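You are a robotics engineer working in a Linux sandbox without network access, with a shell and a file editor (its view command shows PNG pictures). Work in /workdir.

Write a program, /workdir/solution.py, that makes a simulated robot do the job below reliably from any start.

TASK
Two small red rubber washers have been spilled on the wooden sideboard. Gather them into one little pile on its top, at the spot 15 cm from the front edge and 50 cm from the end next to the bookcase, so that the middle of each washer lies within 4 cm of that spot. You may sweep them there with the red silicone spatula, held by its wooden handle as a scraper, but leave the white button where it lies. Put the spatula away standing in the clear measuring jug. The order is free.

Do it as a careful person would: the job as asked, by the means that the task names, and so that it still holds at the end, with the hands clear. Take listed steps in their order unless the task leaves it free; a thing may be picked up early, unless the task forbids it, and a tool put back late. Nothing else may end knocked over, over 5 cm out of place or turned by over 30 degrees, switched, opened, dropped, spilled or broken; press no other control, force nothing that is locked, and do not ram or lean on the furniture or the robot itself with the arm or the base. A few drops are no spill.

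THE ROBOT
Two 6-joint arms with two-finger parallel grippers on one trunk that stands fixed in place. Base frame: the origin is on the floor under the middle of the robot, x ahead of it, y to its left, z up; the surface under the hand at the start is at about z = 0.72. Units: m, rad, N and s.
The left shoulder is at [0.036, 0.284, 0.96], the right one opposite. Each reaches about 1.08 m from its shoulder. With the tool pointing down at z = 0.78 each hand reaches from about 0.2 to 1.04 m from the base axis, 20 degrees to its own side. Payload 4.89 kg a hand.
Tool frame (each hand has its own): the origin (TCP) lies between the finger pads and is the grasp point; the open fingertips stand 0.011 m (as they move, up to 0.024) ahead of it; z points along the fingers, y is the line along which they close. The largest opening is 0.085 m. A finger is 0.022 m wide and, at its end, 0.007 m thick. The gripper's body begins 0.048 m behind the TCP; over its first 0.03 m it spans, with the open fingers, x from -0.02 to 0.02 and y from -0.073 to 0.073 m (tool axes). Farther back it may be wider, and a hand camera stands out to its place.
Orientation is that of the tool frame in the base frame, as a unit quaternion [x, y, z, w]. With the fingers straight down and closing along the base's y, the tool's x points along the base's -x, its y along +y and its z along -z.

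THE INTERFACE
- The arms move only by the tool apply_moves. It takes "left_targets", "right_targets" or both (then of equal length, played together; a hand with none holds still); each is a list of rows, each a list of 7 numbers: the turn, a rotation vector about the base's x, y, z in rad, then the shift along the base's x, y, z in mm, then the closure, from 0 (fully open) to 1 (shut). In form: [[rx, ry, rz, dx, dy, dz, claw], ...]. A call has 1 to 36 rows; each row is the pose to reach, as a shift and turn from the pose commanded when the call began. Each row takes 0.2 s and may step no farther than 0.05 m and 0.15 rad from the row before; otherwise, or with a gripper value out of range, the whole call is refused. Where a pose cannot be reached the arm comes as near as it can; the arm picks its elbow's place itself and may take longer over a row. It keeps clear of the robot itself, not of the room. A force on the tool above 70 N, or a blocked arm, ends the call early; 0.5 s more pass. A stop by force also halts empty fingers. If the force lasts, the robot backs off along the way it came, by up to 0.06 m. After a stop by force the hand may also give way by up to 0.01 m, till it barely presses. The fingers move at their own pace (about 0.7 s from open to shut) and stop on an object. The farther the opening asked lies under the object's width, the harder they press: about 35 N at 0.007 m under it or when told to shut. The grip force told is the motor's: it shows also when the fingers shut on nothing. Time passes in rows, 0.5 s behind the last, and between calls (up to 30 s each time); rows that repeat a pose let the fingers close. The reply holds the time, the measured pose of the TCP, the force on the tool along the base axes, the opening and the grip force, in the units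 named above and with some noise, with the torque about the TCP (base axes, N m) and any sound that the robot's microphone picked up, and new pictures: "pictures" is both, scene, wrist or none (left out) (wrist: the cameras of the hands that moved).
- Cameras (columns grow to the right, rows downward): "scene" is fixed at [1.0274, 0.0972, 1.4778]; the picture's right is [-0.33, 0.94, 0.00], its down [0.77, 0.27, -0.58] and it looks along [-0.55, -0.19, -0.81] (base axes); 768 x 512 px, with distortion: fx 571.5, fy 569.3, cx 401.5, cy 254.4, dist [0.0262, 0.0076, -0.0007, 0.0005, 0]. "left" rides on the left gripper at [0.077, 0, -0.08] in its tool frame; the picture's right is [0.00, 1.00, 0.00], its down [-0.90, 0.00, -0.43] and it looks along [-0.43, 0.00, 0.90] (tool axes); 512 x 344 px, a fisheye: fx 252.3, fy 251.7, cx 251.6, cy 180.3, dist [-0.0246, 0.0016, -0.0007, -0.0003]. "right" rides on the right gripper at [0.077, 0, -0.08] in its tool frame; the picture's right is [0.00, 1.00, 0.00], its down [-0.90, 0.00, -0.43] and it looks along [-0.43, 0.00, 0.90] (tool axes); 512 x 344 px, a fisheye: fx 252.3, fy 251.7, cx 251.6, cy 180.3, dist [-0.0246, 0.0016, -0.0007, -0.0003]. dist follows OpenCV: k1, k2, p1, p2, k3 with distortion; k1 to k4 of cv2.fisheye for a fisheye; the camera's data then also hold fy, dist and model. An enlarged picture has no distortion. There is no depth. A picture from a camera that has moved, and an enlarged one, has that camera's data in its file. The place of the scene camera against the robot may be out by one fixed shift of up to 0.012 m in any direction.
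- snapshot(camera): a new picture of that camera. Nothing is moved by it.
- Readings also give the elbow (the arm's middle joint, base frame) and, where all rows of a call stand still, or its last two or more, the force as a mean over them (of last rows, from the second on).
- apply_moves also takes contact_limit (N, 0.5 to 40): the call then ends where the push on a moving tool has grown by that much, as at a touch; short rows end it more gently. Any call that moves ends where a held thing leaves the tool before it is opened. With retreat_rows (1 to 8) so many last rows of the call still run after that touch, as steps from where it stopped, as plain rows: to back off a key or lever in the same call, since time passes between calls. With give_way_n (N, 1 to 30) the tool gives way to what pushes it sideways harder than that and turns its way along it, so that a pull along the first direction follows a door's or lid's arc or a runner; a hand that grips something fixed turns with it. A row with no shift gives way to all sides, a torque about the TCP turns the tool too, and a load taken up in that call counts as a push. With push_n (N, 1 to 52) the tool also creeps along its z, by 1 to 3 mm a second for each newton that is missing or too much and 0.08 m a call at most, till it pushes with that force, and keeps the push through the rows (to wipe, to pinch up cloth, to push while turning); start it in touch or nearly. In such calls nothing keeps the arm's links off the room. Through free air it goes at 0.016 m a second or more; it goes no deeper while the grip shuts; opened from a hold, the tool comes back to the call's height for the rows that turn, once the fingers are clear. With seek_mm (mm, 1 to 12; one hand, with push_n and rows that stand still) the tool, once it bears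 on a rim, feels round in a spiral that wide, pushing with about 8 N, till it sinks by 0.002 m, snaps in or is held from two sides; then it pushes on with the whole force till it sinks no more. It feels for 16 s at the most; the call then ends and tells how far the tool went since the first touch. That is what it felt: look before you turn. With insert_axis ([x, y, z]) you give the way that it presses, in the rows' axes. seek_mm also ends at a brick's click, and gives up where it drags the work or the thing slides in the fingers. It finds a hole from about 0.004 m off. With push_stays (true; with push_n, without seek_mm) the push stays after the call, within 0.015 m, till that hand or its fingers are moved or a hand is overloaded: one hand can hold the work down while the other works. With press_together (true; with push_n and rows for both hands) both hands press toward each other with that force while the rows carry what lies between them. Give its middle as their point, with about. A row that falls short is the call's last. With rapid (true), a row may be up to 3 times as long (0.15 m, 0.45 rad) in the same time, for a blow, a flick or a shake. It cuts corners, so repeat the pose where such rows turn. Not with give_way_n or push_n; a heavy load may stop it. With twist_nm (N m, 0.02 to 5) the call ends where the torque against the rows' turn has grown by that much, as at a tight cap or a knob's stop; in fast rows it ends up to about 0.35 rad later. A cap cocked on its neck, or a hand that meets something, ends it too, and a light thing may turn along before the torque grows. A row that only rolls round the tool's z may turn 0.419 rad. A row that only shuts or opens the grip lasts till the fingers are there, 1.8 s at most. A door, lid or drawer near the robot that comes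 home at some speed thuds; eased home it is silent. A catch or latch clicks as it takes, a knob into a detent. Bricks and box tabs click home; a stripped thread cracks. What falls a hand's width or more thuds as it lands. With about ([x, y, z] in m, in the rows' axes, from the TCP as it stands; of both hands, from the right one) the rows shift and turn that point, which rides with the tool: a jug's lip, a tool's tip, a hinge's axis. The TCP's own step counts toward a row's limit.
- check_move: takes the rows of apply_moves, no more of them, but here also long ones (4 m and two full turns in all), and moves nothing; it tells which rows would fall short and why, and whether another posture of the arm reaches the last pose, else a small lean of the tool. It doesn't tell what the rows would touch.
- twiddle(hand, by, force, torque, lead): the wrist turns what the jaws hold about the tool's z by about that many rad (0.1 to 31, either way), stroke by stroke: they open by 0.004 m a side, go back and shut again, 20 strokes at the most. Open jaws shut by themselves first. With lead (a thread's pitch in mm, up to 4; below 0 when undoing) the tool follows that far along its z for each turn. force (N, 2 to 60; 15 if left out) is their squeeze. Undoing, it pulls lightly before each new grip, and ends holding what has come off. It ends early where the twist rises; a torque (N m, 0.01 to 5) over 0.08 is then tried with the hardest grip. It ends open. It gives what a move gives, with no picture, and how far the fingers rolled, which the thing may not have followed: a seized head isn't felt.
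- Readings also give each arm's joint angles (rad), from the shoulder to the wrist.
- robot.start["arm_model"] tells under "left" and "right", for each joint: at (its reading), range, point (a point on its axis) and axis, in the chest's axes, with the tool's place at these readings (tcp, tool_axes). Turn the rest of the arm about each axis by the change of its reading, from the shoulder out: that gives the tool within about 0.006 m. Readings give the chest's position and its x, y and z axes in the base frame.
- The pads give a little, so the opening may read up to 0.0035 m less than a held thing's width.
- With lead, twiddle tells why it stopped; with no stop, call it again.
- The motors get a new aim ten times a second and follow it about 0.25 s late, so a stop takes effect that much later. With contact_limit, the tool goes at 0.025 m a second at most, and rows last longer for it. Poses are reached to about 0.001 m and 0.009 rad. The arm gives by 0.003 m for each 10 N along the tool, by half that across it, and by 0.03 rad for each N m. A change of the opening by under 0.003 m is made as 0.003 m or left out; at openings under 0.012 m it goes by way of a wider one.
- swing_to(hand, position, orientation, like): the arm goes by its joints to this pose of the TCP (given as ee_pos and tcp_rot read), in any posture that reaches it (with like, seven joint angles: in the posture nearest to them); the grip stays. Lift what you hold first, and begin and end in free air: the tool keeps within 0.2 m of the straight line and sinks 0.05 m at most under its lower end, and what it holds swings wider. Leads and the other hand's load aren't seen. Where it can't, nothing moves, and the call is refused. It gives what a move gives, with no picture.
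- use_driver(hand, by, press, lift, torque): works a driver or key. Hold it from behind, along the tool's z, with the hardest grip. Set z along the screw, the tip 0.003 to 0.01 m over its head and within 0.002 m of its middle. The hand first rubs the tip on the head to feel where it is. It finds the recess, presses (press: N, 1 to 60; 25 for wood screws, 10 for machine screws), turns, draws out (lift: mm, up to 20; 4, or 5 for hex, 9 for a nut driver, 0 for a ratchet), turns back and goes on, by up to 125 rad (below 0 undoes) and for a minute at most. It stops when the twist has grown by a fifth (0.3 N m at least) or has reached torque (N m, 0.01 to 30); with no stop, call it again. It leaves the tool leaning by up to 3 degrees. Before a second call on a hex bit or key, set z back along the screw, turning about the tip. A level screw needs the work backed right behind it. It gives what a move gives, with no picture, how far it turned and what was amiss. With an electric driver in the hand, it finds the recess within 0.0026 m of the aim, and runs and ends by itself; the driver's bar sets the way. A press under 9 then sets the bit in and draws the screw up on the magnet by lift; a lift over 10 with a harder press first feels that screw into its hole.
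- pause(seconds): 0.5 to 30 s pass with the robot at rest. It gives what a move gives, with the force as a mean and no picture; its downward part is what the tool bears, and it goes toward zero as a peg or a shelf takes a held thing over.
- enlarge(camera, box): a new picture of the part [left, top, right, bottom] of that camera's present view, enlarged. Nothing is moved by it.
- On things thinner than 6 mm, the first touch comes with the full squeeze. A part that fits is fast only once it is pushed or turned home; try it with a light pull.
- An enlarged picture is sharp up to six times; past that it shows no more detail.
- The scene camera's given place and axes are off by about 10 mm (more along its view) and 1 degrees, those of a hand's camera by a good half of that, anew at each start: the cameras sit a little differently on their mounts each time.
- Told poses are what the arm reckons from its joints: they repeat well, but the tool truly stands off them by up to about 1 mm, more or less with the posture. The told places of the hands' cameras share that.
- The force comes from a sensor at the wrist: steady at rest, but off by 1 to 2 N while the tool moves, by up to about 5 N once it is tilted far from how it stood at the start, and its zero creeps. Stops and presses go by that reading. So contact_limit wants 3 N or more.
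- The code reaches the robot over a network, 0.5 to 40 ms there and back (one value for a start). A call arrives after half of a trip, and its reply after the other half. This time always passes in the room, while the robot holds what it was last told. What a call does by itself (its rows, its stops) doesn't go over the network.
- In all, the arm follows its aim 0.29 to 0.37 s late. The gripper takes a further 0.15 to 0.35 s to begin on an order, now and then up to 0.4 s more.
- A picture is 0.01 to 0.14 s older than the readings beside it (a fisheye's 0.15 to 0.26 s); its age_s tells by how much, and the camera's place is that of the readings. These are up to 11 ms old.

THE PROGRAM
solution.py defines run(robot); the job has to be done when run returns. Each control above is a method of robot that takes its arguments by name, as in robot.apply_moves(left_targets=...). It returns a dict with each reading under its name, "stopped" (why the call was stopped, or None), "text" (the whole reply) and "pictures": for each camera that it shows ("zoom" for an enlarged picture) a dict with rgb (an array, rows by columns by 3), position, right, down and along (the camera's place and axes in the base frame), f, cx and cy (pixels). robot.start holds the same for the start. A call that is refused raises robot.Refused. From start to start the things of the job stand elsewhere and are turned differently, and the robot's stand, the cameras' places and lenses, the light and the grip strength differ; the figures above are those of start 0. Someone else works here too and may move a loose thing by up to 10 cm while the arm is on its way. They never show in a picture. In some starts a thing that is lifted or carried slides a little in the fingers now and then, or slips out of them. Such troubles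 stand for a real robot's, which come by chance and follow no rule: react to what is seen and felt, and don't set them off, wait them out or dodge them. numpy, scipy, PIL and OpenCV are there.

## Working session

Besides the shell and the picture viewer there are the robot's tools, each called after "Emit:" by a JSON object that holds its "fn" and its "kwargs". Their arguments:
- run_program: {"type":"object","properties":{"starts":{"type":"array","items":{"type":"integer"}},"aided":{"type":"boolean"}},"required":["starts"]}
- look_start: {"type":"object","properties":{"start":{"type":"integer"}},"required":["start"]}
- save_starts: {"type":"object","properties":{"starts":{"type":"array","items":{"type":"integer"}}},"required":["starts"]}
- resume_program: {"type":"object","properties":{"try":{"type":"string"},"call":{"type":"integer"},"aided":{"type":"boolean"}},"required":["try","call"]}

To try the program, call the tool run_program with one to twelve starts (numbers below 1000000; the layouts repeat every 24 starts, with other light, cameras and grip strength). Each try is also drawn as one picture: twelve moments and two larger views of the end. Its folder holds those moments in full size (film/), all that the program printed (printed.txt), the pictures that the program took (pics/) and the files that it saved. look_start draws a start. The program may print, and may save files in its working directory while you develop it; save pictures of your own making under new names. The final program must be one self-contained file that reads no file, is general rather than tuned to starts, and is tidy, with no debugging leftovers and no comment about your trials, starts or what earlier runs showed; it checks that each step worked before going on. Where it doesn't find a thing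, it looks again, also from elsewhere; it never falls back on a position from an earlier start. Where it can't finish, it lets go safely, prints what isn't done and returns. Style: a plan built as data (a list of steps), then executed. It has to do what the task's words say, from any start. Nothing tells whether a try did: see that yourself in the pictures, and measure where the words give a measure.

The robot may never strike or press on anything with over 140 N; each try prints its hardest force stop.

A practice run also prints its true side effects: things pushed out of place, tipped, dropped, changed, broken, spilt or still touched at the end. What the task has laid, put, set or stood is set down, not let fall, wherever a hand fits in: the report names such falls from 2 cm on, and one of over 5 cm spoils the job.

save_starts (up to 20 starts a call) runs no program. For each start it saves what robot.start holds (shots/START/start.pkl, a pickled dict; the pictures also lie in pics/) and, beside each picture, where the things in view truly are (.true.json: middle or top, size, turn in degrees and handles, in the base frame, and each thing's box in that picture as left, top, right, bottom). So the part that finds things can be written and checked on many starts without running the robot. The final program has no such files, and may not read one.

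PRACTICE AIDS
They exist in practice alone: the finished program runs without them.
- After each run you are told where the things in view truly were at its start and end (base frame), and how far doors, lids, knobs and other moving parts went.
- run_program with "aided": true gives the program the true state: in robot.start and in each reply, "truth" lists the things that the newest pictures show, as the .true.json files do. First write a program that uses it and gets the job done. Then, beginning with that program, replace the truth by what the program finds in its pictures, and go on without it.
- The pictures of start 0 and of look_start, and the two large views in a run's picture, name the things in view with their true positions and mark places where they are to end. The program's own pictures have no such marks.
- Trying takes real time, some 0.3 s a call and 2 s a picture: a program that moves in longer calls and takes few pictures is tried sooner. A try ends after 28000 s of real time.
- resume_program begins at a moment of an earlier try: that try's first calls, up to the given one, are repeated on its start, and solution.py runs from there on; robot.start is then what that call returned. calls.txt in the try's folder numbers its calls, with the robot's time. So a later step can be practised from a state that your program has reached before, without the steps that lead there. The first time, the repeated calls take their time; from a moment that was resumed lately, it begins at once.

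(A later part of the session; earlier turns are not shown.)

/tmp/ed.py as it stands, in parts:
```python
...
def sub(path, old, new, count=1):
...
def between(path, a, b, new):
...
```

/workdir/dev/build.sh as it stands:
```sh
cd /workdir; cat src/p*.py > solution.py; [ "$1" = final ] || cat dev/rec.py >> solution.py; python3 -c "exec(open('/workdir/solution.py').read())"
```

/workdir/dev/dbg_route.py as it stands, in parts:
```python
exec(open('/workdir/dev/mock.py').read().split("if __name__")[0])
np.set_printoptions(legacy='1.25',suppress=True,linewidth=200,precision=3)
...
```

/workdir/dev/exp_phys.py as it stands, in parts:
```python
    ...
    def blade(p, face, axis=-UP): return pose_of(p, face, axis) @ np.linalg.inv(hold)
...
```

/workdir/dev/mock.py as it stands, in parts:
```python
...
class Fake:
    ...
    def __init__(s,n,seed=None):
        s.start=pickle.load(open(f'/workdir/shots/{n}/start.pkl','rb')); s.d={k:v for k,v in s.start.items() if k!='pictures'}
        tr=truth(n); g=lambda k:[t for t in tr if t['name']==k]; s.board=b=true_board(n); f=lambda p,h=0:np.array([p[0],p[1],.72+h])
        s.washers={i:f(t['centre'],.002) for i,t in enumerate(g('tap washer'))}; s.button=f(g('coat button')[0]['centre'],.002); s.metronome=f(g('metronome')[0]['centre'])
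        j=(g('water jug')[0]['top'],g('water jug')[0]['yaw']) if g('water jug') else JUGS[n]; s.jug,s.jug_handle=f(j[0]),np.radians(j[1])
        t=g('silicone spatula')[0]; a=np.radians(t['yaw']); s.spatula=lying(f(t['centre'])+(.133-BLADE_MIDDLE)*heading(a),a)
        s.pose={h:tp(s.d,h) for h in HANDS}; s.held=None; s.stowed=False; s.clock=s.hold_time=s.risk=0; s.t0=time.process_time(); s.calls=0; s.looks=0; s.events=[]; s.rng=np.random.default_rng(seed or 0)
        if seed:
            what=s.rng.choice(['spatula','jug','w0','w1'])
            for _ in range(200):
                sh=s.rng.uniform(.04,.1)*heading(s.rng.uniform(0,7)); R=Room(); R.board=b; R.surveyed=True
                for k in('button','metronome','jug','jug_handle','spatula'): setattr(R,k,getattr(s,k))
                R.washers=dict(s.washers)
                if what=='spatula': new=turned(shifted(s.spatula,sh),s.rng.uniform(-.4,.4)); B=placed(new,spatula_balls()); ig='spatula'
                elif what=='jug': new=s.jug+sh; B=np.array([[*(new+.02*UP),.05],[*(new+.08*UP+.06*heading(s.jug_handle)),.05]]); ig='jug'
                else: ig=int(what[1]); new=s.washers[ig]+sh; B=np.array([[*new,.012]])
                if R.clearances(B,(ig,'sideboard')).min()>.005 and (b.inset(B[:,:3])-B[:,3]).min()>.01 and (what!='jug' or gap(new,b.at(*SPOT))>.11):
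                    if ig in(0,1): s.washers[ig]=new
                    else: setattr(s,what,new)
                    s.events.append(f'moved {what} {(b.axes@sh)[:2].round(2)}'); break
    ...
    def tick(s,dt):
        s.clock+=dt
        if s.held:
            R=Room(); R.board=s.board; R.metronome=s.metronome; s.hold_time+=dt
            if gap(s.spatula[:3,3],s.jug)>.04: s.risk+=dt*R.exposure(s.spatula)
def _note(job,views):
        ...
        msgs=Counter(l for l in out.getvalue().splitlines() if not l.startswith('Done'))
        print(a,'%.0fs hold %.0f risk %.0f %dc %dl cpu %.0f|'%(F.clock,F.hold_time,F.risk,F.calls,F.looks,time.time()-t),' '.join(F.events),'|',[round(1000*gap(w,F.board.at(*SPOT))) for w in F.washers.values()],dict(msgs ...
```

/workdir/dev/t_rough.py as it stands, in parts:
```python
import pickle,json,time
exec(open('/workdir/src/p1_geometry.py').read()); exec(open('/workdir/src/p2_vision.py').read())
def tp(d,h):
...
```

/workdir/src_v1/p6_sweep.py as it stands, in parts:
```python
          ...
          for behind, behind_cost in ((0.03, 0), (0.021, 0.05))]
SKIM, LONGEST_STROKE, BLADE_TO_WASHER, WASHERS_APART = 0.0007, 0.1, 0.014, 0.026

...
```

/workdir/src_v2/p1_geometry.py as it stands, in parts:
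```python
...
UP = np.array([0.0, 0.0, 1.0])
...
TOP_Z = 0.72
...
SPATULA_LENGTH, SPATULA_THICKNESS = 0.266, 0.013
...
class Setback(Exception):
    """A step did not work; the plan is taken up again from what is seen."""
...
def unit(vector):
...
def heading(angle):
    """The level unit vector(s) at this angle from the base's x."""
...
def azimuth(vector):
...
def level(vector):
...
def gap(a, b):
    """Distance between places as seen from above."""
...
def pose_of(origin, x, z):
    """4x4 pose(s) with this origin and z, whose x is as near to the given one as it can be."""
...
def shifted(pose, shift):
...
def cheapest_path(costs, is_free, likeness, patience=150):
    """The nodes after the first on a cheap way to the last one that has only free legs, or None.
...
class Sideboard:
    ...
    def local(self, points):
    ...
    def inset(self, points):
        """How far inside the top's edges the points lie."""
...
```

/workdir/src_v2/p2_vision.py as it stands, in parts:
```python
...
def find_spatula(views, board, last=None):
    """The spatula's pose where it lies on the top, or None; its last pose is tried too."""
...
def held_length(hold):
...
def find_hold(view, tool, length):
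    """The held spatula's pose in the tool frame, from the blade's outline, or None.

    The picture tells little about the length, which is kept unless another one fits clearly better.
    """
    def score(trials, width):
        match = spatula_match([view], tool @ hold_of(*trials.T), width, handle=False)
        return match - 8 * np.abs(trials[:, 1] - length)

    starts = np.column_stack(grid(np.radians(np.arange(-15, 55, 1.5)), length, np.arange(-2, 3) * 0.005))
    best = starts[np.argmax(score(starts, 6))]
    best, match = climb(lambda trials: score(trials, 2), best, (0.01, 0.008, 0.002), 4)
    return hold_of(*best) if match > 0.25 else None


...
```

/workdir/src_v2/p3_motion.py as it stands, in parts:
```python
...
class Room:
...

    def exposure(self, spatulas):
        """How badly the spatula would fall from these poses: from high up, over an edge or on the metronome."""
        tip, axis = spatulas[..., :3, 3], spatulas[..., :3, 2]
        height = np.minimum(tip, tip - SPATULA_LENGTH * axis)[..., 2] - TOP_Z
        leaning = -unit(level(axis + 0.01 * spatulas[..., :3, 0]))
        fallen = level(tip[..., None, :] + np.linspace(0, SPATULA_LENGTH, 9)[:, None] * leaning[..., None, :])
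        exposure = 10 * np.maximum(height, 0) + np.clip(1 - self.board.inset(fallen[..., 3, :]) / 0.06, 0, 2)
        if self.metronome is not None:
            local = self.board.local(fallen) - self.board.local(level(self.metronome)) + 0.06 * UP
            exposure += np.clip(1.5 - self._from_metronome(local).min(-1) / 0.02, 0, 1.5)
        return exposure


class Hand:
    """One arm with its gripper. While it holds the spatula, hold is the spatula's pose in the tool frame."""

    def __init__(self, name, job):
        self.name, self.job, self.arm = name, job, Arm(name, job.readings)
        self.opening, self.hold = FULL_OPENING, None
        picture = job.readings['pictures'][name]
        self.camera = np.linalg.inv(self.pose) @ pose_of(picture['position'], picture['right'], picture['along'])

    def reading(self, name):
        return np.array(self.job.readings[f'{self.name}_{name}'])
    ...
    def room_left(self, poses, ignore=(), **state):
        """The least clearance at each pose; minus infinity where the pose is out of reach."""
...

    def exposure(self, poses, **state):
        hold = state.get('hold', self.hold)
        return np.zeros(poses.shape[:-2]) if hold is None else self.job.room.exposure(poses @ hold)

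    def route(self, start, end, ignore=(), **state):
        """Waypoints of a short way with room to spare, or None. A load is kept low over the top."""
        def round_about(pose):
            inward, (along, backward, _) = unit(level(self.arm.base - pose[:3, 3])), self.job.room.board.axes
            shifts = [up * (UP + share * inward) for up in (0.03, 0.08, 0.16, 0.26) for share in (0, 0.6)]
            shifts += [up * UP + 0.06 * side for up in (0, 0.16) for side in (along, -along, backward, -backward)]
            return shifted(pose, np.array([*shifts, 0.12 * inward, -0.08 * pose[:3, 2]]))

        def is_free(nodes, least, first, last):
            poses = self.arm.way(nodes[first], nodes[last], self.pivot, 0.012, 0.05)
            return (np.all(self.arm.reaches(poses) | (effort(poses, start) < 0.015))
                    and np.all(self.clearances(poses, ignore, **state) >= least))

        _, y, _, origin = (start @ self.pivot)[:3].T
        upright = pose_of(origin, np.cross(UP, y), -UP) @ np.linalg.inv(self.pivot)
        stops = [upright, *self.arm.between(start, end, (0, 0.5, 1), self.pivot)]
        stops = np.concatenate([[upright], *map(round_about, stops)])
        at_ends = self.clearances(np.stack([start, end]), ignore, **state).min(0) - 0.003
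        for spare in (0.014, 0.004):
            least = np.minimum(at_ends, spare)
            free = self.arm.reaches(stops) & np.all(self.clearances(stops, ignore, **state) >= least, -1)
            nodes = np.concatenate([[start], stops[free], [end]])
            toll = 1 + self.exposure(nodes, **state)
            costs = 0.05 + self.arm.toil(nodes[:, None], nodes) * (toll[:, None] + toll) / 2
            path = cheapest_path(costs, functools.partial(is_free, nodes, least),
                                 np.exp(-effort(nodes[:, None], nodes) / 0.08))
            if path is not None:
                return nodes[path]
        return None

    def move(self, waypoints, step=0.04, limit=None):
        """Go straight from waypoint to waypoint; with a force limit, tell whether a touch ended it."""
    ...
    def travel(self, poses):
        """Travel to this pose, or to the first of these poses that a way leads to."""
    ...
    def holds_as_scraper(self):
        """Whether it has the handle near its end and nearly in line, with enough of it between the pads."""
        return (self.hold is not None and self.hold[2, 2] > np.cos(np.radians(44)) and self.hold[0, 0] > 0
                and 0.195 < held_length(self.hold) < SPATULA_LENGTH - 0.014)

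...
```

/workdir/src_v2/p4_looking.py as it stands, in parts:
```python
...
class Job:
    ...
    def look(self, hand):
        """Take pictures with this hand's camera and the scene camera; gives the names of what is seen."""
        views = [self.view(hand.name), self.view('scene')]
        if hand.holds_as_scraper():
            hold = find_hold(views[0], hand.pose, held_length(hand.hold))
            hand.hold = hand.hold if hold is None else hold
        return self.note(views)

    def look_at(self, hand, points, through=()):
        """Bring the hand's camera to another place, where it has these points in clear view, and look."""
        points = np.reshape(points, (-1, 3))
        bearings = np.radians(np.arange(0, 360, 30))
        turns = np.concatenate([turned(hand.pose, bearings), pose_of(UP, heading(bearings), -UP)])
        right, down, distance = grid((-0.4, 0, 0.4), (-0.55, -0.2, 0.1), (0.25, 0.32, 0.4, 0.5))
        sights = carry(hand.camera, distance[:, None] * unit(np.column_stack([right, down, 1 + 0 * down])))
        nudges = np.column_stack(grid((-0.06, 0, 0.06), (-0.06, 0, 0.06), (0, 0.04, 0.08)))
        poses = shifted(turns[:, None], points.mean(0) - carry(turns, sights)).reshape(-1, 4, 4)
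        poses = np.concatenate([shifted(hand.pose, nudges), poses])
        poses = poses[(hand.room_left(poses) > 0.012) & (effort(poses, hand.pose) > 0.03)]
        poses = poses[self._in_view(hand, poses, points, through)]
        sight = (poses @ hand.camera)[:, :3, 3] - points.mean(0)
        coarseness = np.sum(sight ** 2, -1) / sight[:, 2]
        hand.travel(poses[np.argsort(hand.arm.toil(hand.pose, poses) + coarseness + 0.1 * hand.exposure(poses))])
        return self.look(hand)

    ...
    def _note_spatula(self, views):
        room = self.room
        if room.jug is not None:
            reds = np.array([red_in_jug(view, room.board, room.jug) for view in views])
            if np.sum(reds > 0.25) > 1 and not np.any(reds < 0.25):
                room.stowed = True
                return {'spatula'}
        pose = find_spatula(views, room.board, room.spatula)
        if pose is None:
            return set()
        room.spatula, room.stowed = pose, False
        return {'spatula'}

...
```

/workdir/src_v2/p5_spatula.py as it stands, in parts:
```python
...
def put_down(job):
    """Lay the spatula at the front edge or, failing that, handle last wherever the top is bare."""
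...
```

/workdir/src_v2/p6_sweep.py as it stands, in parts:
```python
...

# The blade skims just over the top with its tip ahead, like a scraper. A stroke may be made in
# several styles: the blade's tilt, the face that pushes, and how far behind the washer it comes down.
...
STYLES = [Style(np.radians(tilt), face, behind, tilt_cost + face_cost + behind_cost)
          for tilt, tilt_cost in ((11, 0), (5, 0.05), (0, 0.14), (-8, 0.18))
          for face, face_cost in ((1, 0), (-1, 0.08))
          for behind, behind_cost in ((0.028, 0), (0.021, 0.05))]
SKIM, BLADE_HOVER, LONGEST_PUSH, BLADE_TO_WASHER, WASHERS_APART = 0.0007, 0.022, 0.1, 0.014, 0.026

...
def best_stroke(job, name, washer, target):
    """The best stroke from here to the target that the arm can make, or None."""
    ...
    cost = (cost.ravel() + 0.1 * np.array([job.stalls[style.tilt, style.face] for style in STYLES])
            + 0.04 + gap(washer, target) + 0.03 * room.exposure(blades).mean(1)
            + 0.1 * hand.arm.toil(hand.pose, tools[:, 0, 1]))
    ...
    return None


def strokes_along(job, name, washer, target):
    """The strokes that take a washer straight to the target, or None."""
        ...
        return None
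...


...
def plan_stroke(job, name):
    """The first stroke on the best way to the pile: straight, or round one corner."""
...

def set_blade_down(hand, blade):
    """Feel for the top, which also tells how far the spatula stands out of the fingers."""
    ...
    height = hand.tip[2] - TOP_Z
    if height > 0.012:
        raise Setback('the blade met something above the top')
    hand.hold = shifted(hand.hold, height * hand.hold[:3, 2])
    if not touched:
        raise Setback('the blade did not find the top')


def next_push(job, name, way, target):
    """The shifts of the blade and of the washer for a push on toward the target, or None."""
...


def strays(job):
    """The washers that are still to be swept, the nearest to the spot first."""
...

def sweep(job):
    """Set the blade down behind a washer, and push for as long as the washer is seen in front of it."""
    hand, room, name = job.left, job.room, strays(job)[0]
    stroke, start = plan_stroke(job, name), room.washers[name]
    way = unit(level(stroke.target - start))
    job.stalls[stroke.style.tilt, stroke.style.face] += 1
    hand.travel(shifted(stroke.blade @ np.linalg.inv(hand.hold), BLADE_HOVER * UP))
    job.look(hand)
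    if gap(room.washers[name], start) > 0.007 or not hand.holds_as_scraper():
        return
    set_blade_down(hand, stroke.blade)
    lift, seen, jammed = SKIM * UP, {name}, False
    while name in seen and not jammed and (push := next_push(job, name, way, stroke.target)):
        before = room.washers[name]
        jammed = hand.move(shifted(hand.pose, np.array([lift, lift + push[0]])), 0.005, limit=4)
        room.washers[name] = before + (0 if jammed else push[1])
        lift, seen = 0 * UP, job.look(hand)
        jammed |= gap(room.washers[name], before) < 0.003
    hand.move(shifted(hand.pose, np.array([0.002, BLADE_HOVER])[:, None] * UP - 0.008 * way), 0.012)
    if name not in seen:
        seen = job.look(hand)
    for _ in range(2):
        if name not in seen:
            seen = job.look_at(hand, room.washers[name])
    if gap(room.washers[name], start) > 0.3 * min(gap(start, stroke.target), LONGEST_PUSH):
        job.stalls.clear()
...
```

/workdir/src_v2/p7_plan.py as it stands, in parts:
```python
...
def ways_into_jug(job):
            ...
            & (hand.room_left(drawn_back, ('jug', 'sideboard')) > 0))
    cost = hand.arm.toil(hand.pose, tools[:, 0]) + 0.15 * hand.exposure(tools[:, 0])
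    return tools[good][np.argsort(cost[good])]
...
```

```bash
cd /workdir && cat > /tmp/e1.py <<'E'
exec(open('dev/ed.py').read())
p='src/p3_motion.py'
between(p,"    def exposure(self, spatulas):","\n\nclass Hand:",'''    def exposure(self, spatulas):
        """From 0 to about 1, how badly the spatula would land if it fell from these poses.

        It topples over a flat side, and needs a stretch of bare top there.
        """
        tip, axis = spatulas[..., :3, 3], spatulas[..., :3, 2]
        height = np.maximum(np.minimum(tip, tip - SPATULA_LENGTH * axis)[..., 2] - TOP_Z, 0)
        sides = heading(np.add.outer((-np.pi / 2, np.pi / 2), azimuth(spatulas[..., :3, 1])))
        stretch = 0.11 + 0.11 * np.abs(axis[..., 2]) + 0.3 * height
        harm = np.clip(0.25 - self.board.inset(tip + stretch[..., None] * sides) / 0.04, 0, 1)
        for place, radius, weight in ((self.metronome, 0.12, 1.0), (self.jug, 0.085, 0.4)):
            if place is not None:
                nearest = np.clip(np.sum((place - tip) * sides, -1, keepdims=True), 0.05, SPATULA_LENGTH)
                harm = np.maximum(harm, weight * np.clip((radius - gap(tip + nearest * sides, place)) / 0.03, 0, 1))
        chance = np.clip(0.5 - 5 * np.sum(sides * axis, -1), 0, 1)
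        return np.sum(chance * harm, 0) + height
''')
sub(p,'''    def route(self, start, end, ignore=(), **state):
        """Waypoints of a short way with room to spare, or None. A load is kept low over the top."""
        def round_about(pose):
            inward, (along, backward, _) = unit(level(self.arm.base - pose[:3, 3])), self.job.room.board.axes
            shifts = [up * (UP + share * inward) for up in (0.03, 0.08, 0.16, 0.26) for share in (0, 0.6)]
            shifts += [up * UP + 0.06 * side for up in (0, 0.16) for side in (along, -along, backward, -backward)]
            return shifted(pose, np.array([*shifts, 0.12 * inward, -0.08 * pose[:3, 2]]))
''','''    def leg_costs(self, poses, **state):
        """For the leg between any two of these poses: how long it takes, and more where a load is exposed."""
        hold, toil = state.get('hold', self.hold), self.arm.toil(poses[:, None], poses)
        if hold is None:
            return 0.05 + toil
        loads = poses @ hold
        x, y, z, tip = np.moveaxis((loads[:, None] + loads)[..., :3, :] / 2, -1, 0)
        halfway = self.job.room.exposure(pose_of(tip, x + 0.01 * loads[:, :3, 1], z + 0.01 * loads[:, :3, 1]))
        ends = self.job.room.exposure(loads)
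        return (0.05 + toil) * (1 + 3 * (ends[:, None] + 2 * halfway + ends))

    def route(self, start, end, ignore=(), **state):
        """Waypoints of a short way with room to spare, or None. A load is kept low and away from the edges."""
        board = self.job.room.board

        def round_about(pose):
            inward, (along, backward, _) = unit(level(self.arm.base - pose[:3, 3])), board.axes
            shifts = [up * (UP + share * inward) for up in (0.03, 0.08, 0.16, 0.26) for share in (0, 0.6)]
            shifts += [up * UP + 0.06 * side for up in (0, 0.16) for side in (along, -along, backward, -backward)]
            if self.holds_as_scraper():
                to_middle = (0.235 - board.local((pose @ self.hold)[:3, 3])[1]) * backward
                shifts += [to_middle + side * along for side in (-0.08, 0, 0.08)]
            return shifted(pose, np.array([*shifts, 0.12 * inward, -0.08 * pose[:3, 2]]))
''')
sub(p,"x, y, z, tip = np.moveaxis(","x, _, z, tip = np.moveaxis(")
sub(p,'''            toll = 1 + self.exposure(nodes, **state)
            costs = 0.05 + self.arm.toil(nodes[:, None], nodes) * (toll[:, None] + toll) / 2
            path = cheapest_path(costs, functools''','''            path = cheapest_path(self.leg_costs(nodes, **state), functools''')
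between(p,"    def exposure(self, poses, **state):","    def leg_costs",'''    def exposure(self, poses):
        return np.zeros(poses.shape[:-2]) if self.hold is None else self.job.room.exposure(poses @ self.hold)

''')
sub(p,"np.cos(np.radians(44))","np.cos(np.radians(37))")
p='src/p2_vision.py'
sub(p,"np.arange(-15, 55, 1.5)","np.arange(-30, 90, 1.5)")
p='src/p4_looking.py'
sub(p,'''            hold = find_hold(views[0], hand.pose, held_length(hand.hold))
            hand.hold = hand.hold if hold is None else hold
''','''            holds = (find_hold(view, hand.pose, held_length(hand.hold)) for view in views)
            hand.hold = next((hold for hold in holds if hold is not None), hand.hold)
''')
sub(p,"+ 0.1 * hand.exposure(poses)","+ 0.6 * hand.exposure(poses)")
sub(p,'''            if np.sum(reds > 0.25) > 1 and not np.any(reds < 0.25):
                room.stowed = True
                return {'spatula'}
        pose = find_spatula(views, room.board, room.spatula)
        if pose is None:
''','''            if np.sum(reds > 0.15) >= (1 if room.stowed else 2) and not np.any(reds < 0.15):
                room.stowed = True
                return {'spatula'}
        poses = (find_spatula(some, room.board, room.spatula) for some in (views, views[:1]))
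        pose = next((pose for pose in poses if pose is not None), None)
        if pose is None:
''')
p='src/p7_plan.py'
sub(p,"+ 0.15 * hand.exposure(tools[:, 0])","+ 0.8 * hand.exposure(tools[:, 0])")
p='src/p6_sweep.py'
between(p,"# The blade skims","Style = ",'''# The blade skims slowly just over the top, nearly upright: tilted or fast, it flicks the rubber away.
# A stroke's style is the blade's tilt, the face that pushes, and how far behind the washer it comes down.
''')
sub(p,"((11, 0), (5, 0.05), (0, 0.14), (-8, 0.18))","((4, 0), (10, 0.12), (0, 0.16), (-8, 0.3))")
sub(p,"SKIM, BLADE_HOVER, LONGEST_PUSH, BLADE_TO_WASHER, WASHERS_APART = 0.0007, 0.022, 0.1, 0.014, 0.026",
"SKIM, BLADE_HOVER, BLADE_TO_WASHER, WASHERS_APART = 0.0008, 0.022, 0.014, 0.026\nLONGEST_STROKE, LONGEST_PUSH, PUSH_STEP = 0.1, 0.055, 0.002")
sub(p,"+ 0.04 + gap(washer, target) + 0.03 * room.exposure(blades).mean(1)","+ (0.04 + gap(washer, target)) * (1 + room.exposure(blades).mean(1))")
s=open(p).read(); a=s.index('def strokes_along'); b=s.index('def set_blade_down')
s=s[:a]+s[a:b].replace('LONGEST_PUSH','LONGEST_STROKE')+s[b:]; open(p,'w').write(s)
sub(p,'''    if height > 0.012:
        raise Setback('the blade met something above the top')
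    hand.hold = shifted(hand.hold, height * hand.hold[:3, 2])
    if not touched:
        raise Setback('the blade did not find the top')
''','''    hand.hold = shifted(hand.hold, height * hand.hold[:3, 2])
    if not touched or height > 0.012:
        raise Setback('the blade did not find the top where it should be')
''')
between(p,"def next_push","def strays",'''def next_push(job, name, stroke, way):
    """The blade's shifts for a push on toward the target, and the washer's shift; None if it can't go on.

    A washer that has drifted toward a corner of the blade is first brought back to its middle.
    """
    hand, washer = job.left, job.room.washers[name]
    offset, remaining = level(washer - hand.tip), level(stroke.target - washer)
    ahead, aside = offset @ way - BLADE_TO_WASHER, offset - (offset @ way) * way
    if (not -0.008 < ahead < 0.03 or np.linalg.norm(aside) > 0.02
            or remaining @ way < max(0.9 * np.linalg.norm(remaining), 0.005)
            or (hand.pose @ hand.hold)[:3, 2] @ stroke.blade[:3, 2] < np.cos(0.06)):
        return None
    advance = remaining / np.ceil(np.linalg.norm(remaining) / LONGEST_PUSH)
    back = min(ahead - 0.004, 0) * way
    centred = [back, back + aside, ahead * way + aside + advance], [0 * way, ahead * way + advance]
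    for shifts in centred[int(np.linalg.norm(aside) < 0.005):]:
        tools = shifted(hand.pose, np.linspace(shifts[-2], shifts[-1], 5) + 0.002 * UP)
        if hand.room_left(tools, (0, 1)).min() > -0.005:
            return np.array(shifts), advance
    return None


''')
between(p,"def sweep(job):","    hand.move(shifted(hand.pose, np.array([0.002, BLADE_HOVER])",'''def sweep(job):
    """Set the blade down behind a washer, and push for as long as the washer is seen in front of it."""
    hand, room, name = job.left, job.room, strays(job)[0]
    job.stalls[sweep] += 1
    if job.stalls[sweep] % 5 == 0:
        put_down(job)
        raise Setback('the strokes get nowhere, so the spatula is taken anew')
    stroke, start = plan_stroke(job, name), room.washers[name]
    way = unit(level(stroke.target - start))
    job.stalls[stroke.style.tilt, stroke.style.face] += 1
    hand.travel(shifted(stroke.blade @ np.linalg.inv(hand.hold), BLADE_HOVER * UP))
    job.look(hand)
    if gap(room.washers[name], start) > 0.007 or not hand.holds_as_scraper():
        return
    set_blade_down(hand, stroke.blade)
    lift, seen, jammed = SKIM * UP, {name}, False
    while name in seen and not jammed and (push := next_push(job, name, stroke, way)):
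        before = room.washers[name]
        jammed = hand.move(shifted(hand.pose, lift + push[0]), PUSH_STEP, limit=4)
        room.washers[name] = before + (0 if jammed else push[1])
        lift, seen = 0 * UP, job.look(hand)
        jammed |= gap(room.washers[name], before) < 0.003
''')
sub(p,"0.3 * min(gap(start, stroke.target), LONGEST_PUSH)","0.3 * min(gap(start, stroke.target), LONGEST_STROKE)")
sub('dev/mock.py',"R.metronome=s.metronome; s.hold_time","R.metronome=s.metronome; R.jug=s.jug; s.hold_time")
sub('dev/mock.py',"s.risk+=dt*R.exposure(s.spatula)","e=dt*R.exposure(s.spatula); s.risk+=e; s.by[next((f.name for f in traceback.extract_stack()[::-1] if f.name in('stand_in_jug','look_at','travel','sweep','pick_up','lay_down')),'?')[:4]+('J' if any(f.name=='stand_in_jug' for f in traceback.extract_stack()) else '')]+=e")
sub('dev/mock.py',"s.events=[];","s.events=[]; s.by=Counter();")
sub('dev/mock.py',"'%.0fs hold %.0f risk %.0f %dc %dl cpu %.0f|'%(F.clock,F.hold_time,F.risk,F.calls,F.looks,time.time()-t)","'%.0fs hold %.0f risk %.0f'%(F.clock,F.hold_time,F.risk),' '.join('%s%.1f'%x for x in F.by.items() if x[1]>.5),'cpu %.0f|'%(time.time()-t)")
E
python /tmp/e1.py; export OMP_NUM_THREADS=1; (python dev/mock.py 0 1 2 3 4 5 6 7 8 9 10 11 > /tmp/m1.txt &  python dev/mock.py 12 13 14 15 16 17 18 19 20 21 22 23 > /tmp/m2.txt; wait); cat /tmp/m1.txt /tmp/m2.txt | cut -c1-210
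```

```text
0 189s hold 102 risk 26 trav5.0 swee20.1 travJ1.2 cpu 13| r:a90,L0.122 laid [0.27 0.16] -27 l:a27,L0.222 4b 4f 4f jug | [13, 18] 
1 185s hold 104 risk 7 trav4.0 swee2.1 cpu 5| r:a-90,L0.145 laid [0.49 0.18] -9 l:a27,L0.222 4b 4f jug | [11, 16] 
2 215s hold 138 risk 18 trav7.0 swee10.2 cpu 2| r:a90,L0.122 laid [0.42 0.18] -9 l:a27,L0.222 4f 4f 4f jug | [9, 15] 
3 238s hold 174 risk 40 trav5.6 swee33.0 travJ1.5 cpu 5| l:a90,L0.123 laid [0.57 0.18] -0 l:a27,L0.222 4b 4f 4f 10f jug | [18, 10] 
4 199s hold 122 risk 21 trav5.0 swee15.4 cpu 2| r:a90,L0.122 laid [0.57 0.18] -0 l:a27,L0.222 4f 10f 4f jug | [17, 13] 
5 237s hold 173 risk 78 trav6.9 swee68.6 travJ2.5 cpu 4| l:a90,L0.123 laid [0.67 0.18] -0 l:a27,L0.222 4f 4f 4f 4f jug | [8, 19] 
6 173s hold 106 risk 30 trav5.0 swee23.4 travJ1.8 cpu 4| l:a135,L0.146 laid [0.56 0.14] 36 l:a27,L0.223 4b 4f 4f jug | [7, 27] 
7 187s hold 105 risk 35 trav5.9 swee27.6 travJ1.0 cpu 4| r:a90,L0.123 laid [0.55 0.18] -0 l:a27,L0.222 4b 4f 10f jug | [10, 23] 
8 167s hold 92 risk 17 trav2.9 swee13.5 cpu 3| l:a-120,L0.123 laid [0.77 0.14] -36 l:a27,L0.222 4f 4b jug | [15, 12] 
9 177s hold 99 risk 23 trav5.3 swee16.4 travJ1.7 cpu 2| r:a90,L0.123 laid [0.72 0.18] -0 l:a27,L0.222 4b 4f jug | [9, 21] 
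10 176s hold 97 risk 26 trav3.7 swee17.8 travJ3.8 cpu 2| tw-22 r:a135,L0.122 laid [0.63 0.18] 0 l:a27,L0.222 4b 4f 4f jug | [16, 16] 
11 160s hold 81 risk 4 trav1.2 swee2.0 cpu 2| r:a-60,L0.147 laid [0.75 0.18] -0 l:a27,L0.222 4b 4f jug | [25, 1] 
12 153s hold 88 risk 8 trav1.4 swee6.6 cpu 2| l:a90,L0.122 laid [0.58 0.18] -0 l:a27,L0.222 4b 4f jug | [9, 16] 
13 238s hold 171 risk 80 trav10.2 swee67.6 travJ2.3 cpu 5| l:a90,L0.123 laid [0.58 0.18] -0 l:a27,L0.222 4b 4f 4f 4f jug | [3, 22] 
14 196s hold 129 risk 16 trav2.9 swee8.8 travJ3.7 cpu 4| l:a120,L0.123 laid [0.57 0.18] -0 l:a27,L0.222 4f 4f jug | [9, 17] 
15 194s hold 125 risk 33 trav3.4 swee29.2 travJ0.6 cpu 2| l:a90,L0.123 laid [0.63 0.18] -0 l:a27,L0.222 4b 4f 10f jug | [20, 10] 
16 161s hold 95 risk 23 trav4.3 swee18.2 travJ0.6 cpu 1| l:a105,L0.200 laid [0.6  0.18] -0 l:a27,L0.222 4b 4f jug | [14, 13] 
17 172s hold 108 risk 24 trav3.3 swee18.5 travJ1.9 cpu 2| l:a90,L0.123 laid [0.65 0.18] -0 l:a27,L0.222 4b 4f jug | [13, 13] 
18 200s hold 121 risk 30 trav4.1 swee22.6 travJ3.4 cpu 2| r:a105,L0.122 laid [0.58 0.18] -0 l:a27,L0.222 4f 10f 4f jug | [13, 13] 
19 188s hold 122 risk 38 trav4.0 swee30.0 travJ3.8 cpu 2| l:a75,L0.123 laid [0.8  0.18] -0 l:a27,L0.222 10f 4f 4f jug | [17, 15] 
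20 189s hold 112 risk 23 trav4.0 swee16.8 travJ1.8 cpu 2| r:a90,L0.122 laid [0.42 0.18] -9 l:a27,L0.222 4b 4f jug | [10, 21] 
21 178s hold 112 risk 3 trav1.8 swee0.8 cpu 2| l:a90,L0.122 laid [0.66 0.17] -18 l:a27,L0.223 4f 4f jug | [16, 10] 
22 263s hold 185 risk 59 trav7.0 swee48.5 travJ2.9 cpu 4| r:a90,L0.123 laid [0.67 0.18] -0 l:a27,L0.222 4b 0f* 4f 10f jug | [10, 17] 
23 199s hold 136 risk 31 trav5.4 swee23.1 travJ2.8 cpu 3| l:a90,L0.123 laid [0.45 0.18] -0 l:a27,L0.222 4b 10f 4f jug | [10, 18] 
```

```bash
cd /workdir && sed -i 's/LONGEST_STROKE, LONGEST_PUSH, PUSH_STEP = 0.1, 0.055, 0.002/LONGEST_STROKE, LONGEST_PUSH, PUSH_STEP = 0.1, 0.065, 0.0025/' src/p6_sweep.py && sh dev/build.sh && cat dev/pushes.py
```

```text
"""pushes.py RUNS: one line per push"""
exec(open('/workdir/dev/lib.py').read())
np.set_printoptions(legacy='1.25',suppress=True,linewidth=200)
for run in sys.argv[1:]:
    log=pickle.load(open(f'/workdir/runs/{run}/log.pkl','rb')); T=true_board(int(run.split('start')[1])); d={}; W=None; out=[]
    def wash(i):
        for j in range(i,min(i+3,len(log))):
            w=[np.array(t['centre']) for t in log[j][2].get('truth') or [] if t['name']=='tap washer']
            if len(w)==2: return w
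        return []
    for i,(n,k,r) in enumerate(log):
        prev=dict(d); d.update(r)
        w=[np.array(t['centre']) for t in r.get('truth') or [] if t['name']=='tap washer']
        if n=='apply_moves' and k.get('contact_limit')==4:
            H=r['state']['holds'][0]; A=tp(prev,'left')@H; B=tp(d,'left')@H; way=unit(level(np.array(k['left_targets'][-1][3:6])))
            first='set_blade_down' in log[i-1][2]['stack']
            w0=min(W,key=lambda w:gap(w,A[:3,3]+.02*way)); ws=wash(i+1); w1=min(ws,key=lambda w:gap(w,B[:3,3]+.014*way)) if ws else w0*np.nan
            f=lambda w,P:'%3.0f/%3.0f'%(1000*(w-P[:3,3])@way,1000*np.cross(way,w-P[:3,3])[2])
            print(run[9:],i,'F' if first else ' ','tilt%3.0f'%np.degrees(np.arcsin(A[:3,2]@way)),'fb'[int(A[:3,0]@way<0)],'len%3.0f'%(1000*gap(A[:3,3],B[:3,3])),'before',f(w0,A),'after',f(w1,B),'F',np.round(np.subtract(d['left_force'],prev['left_force']),1),'dz %.1f'%(1000*(B[2,3]-A[2,3])),(r['stopped'] or '')[28:75])
        if len(w)==2: W=w
```

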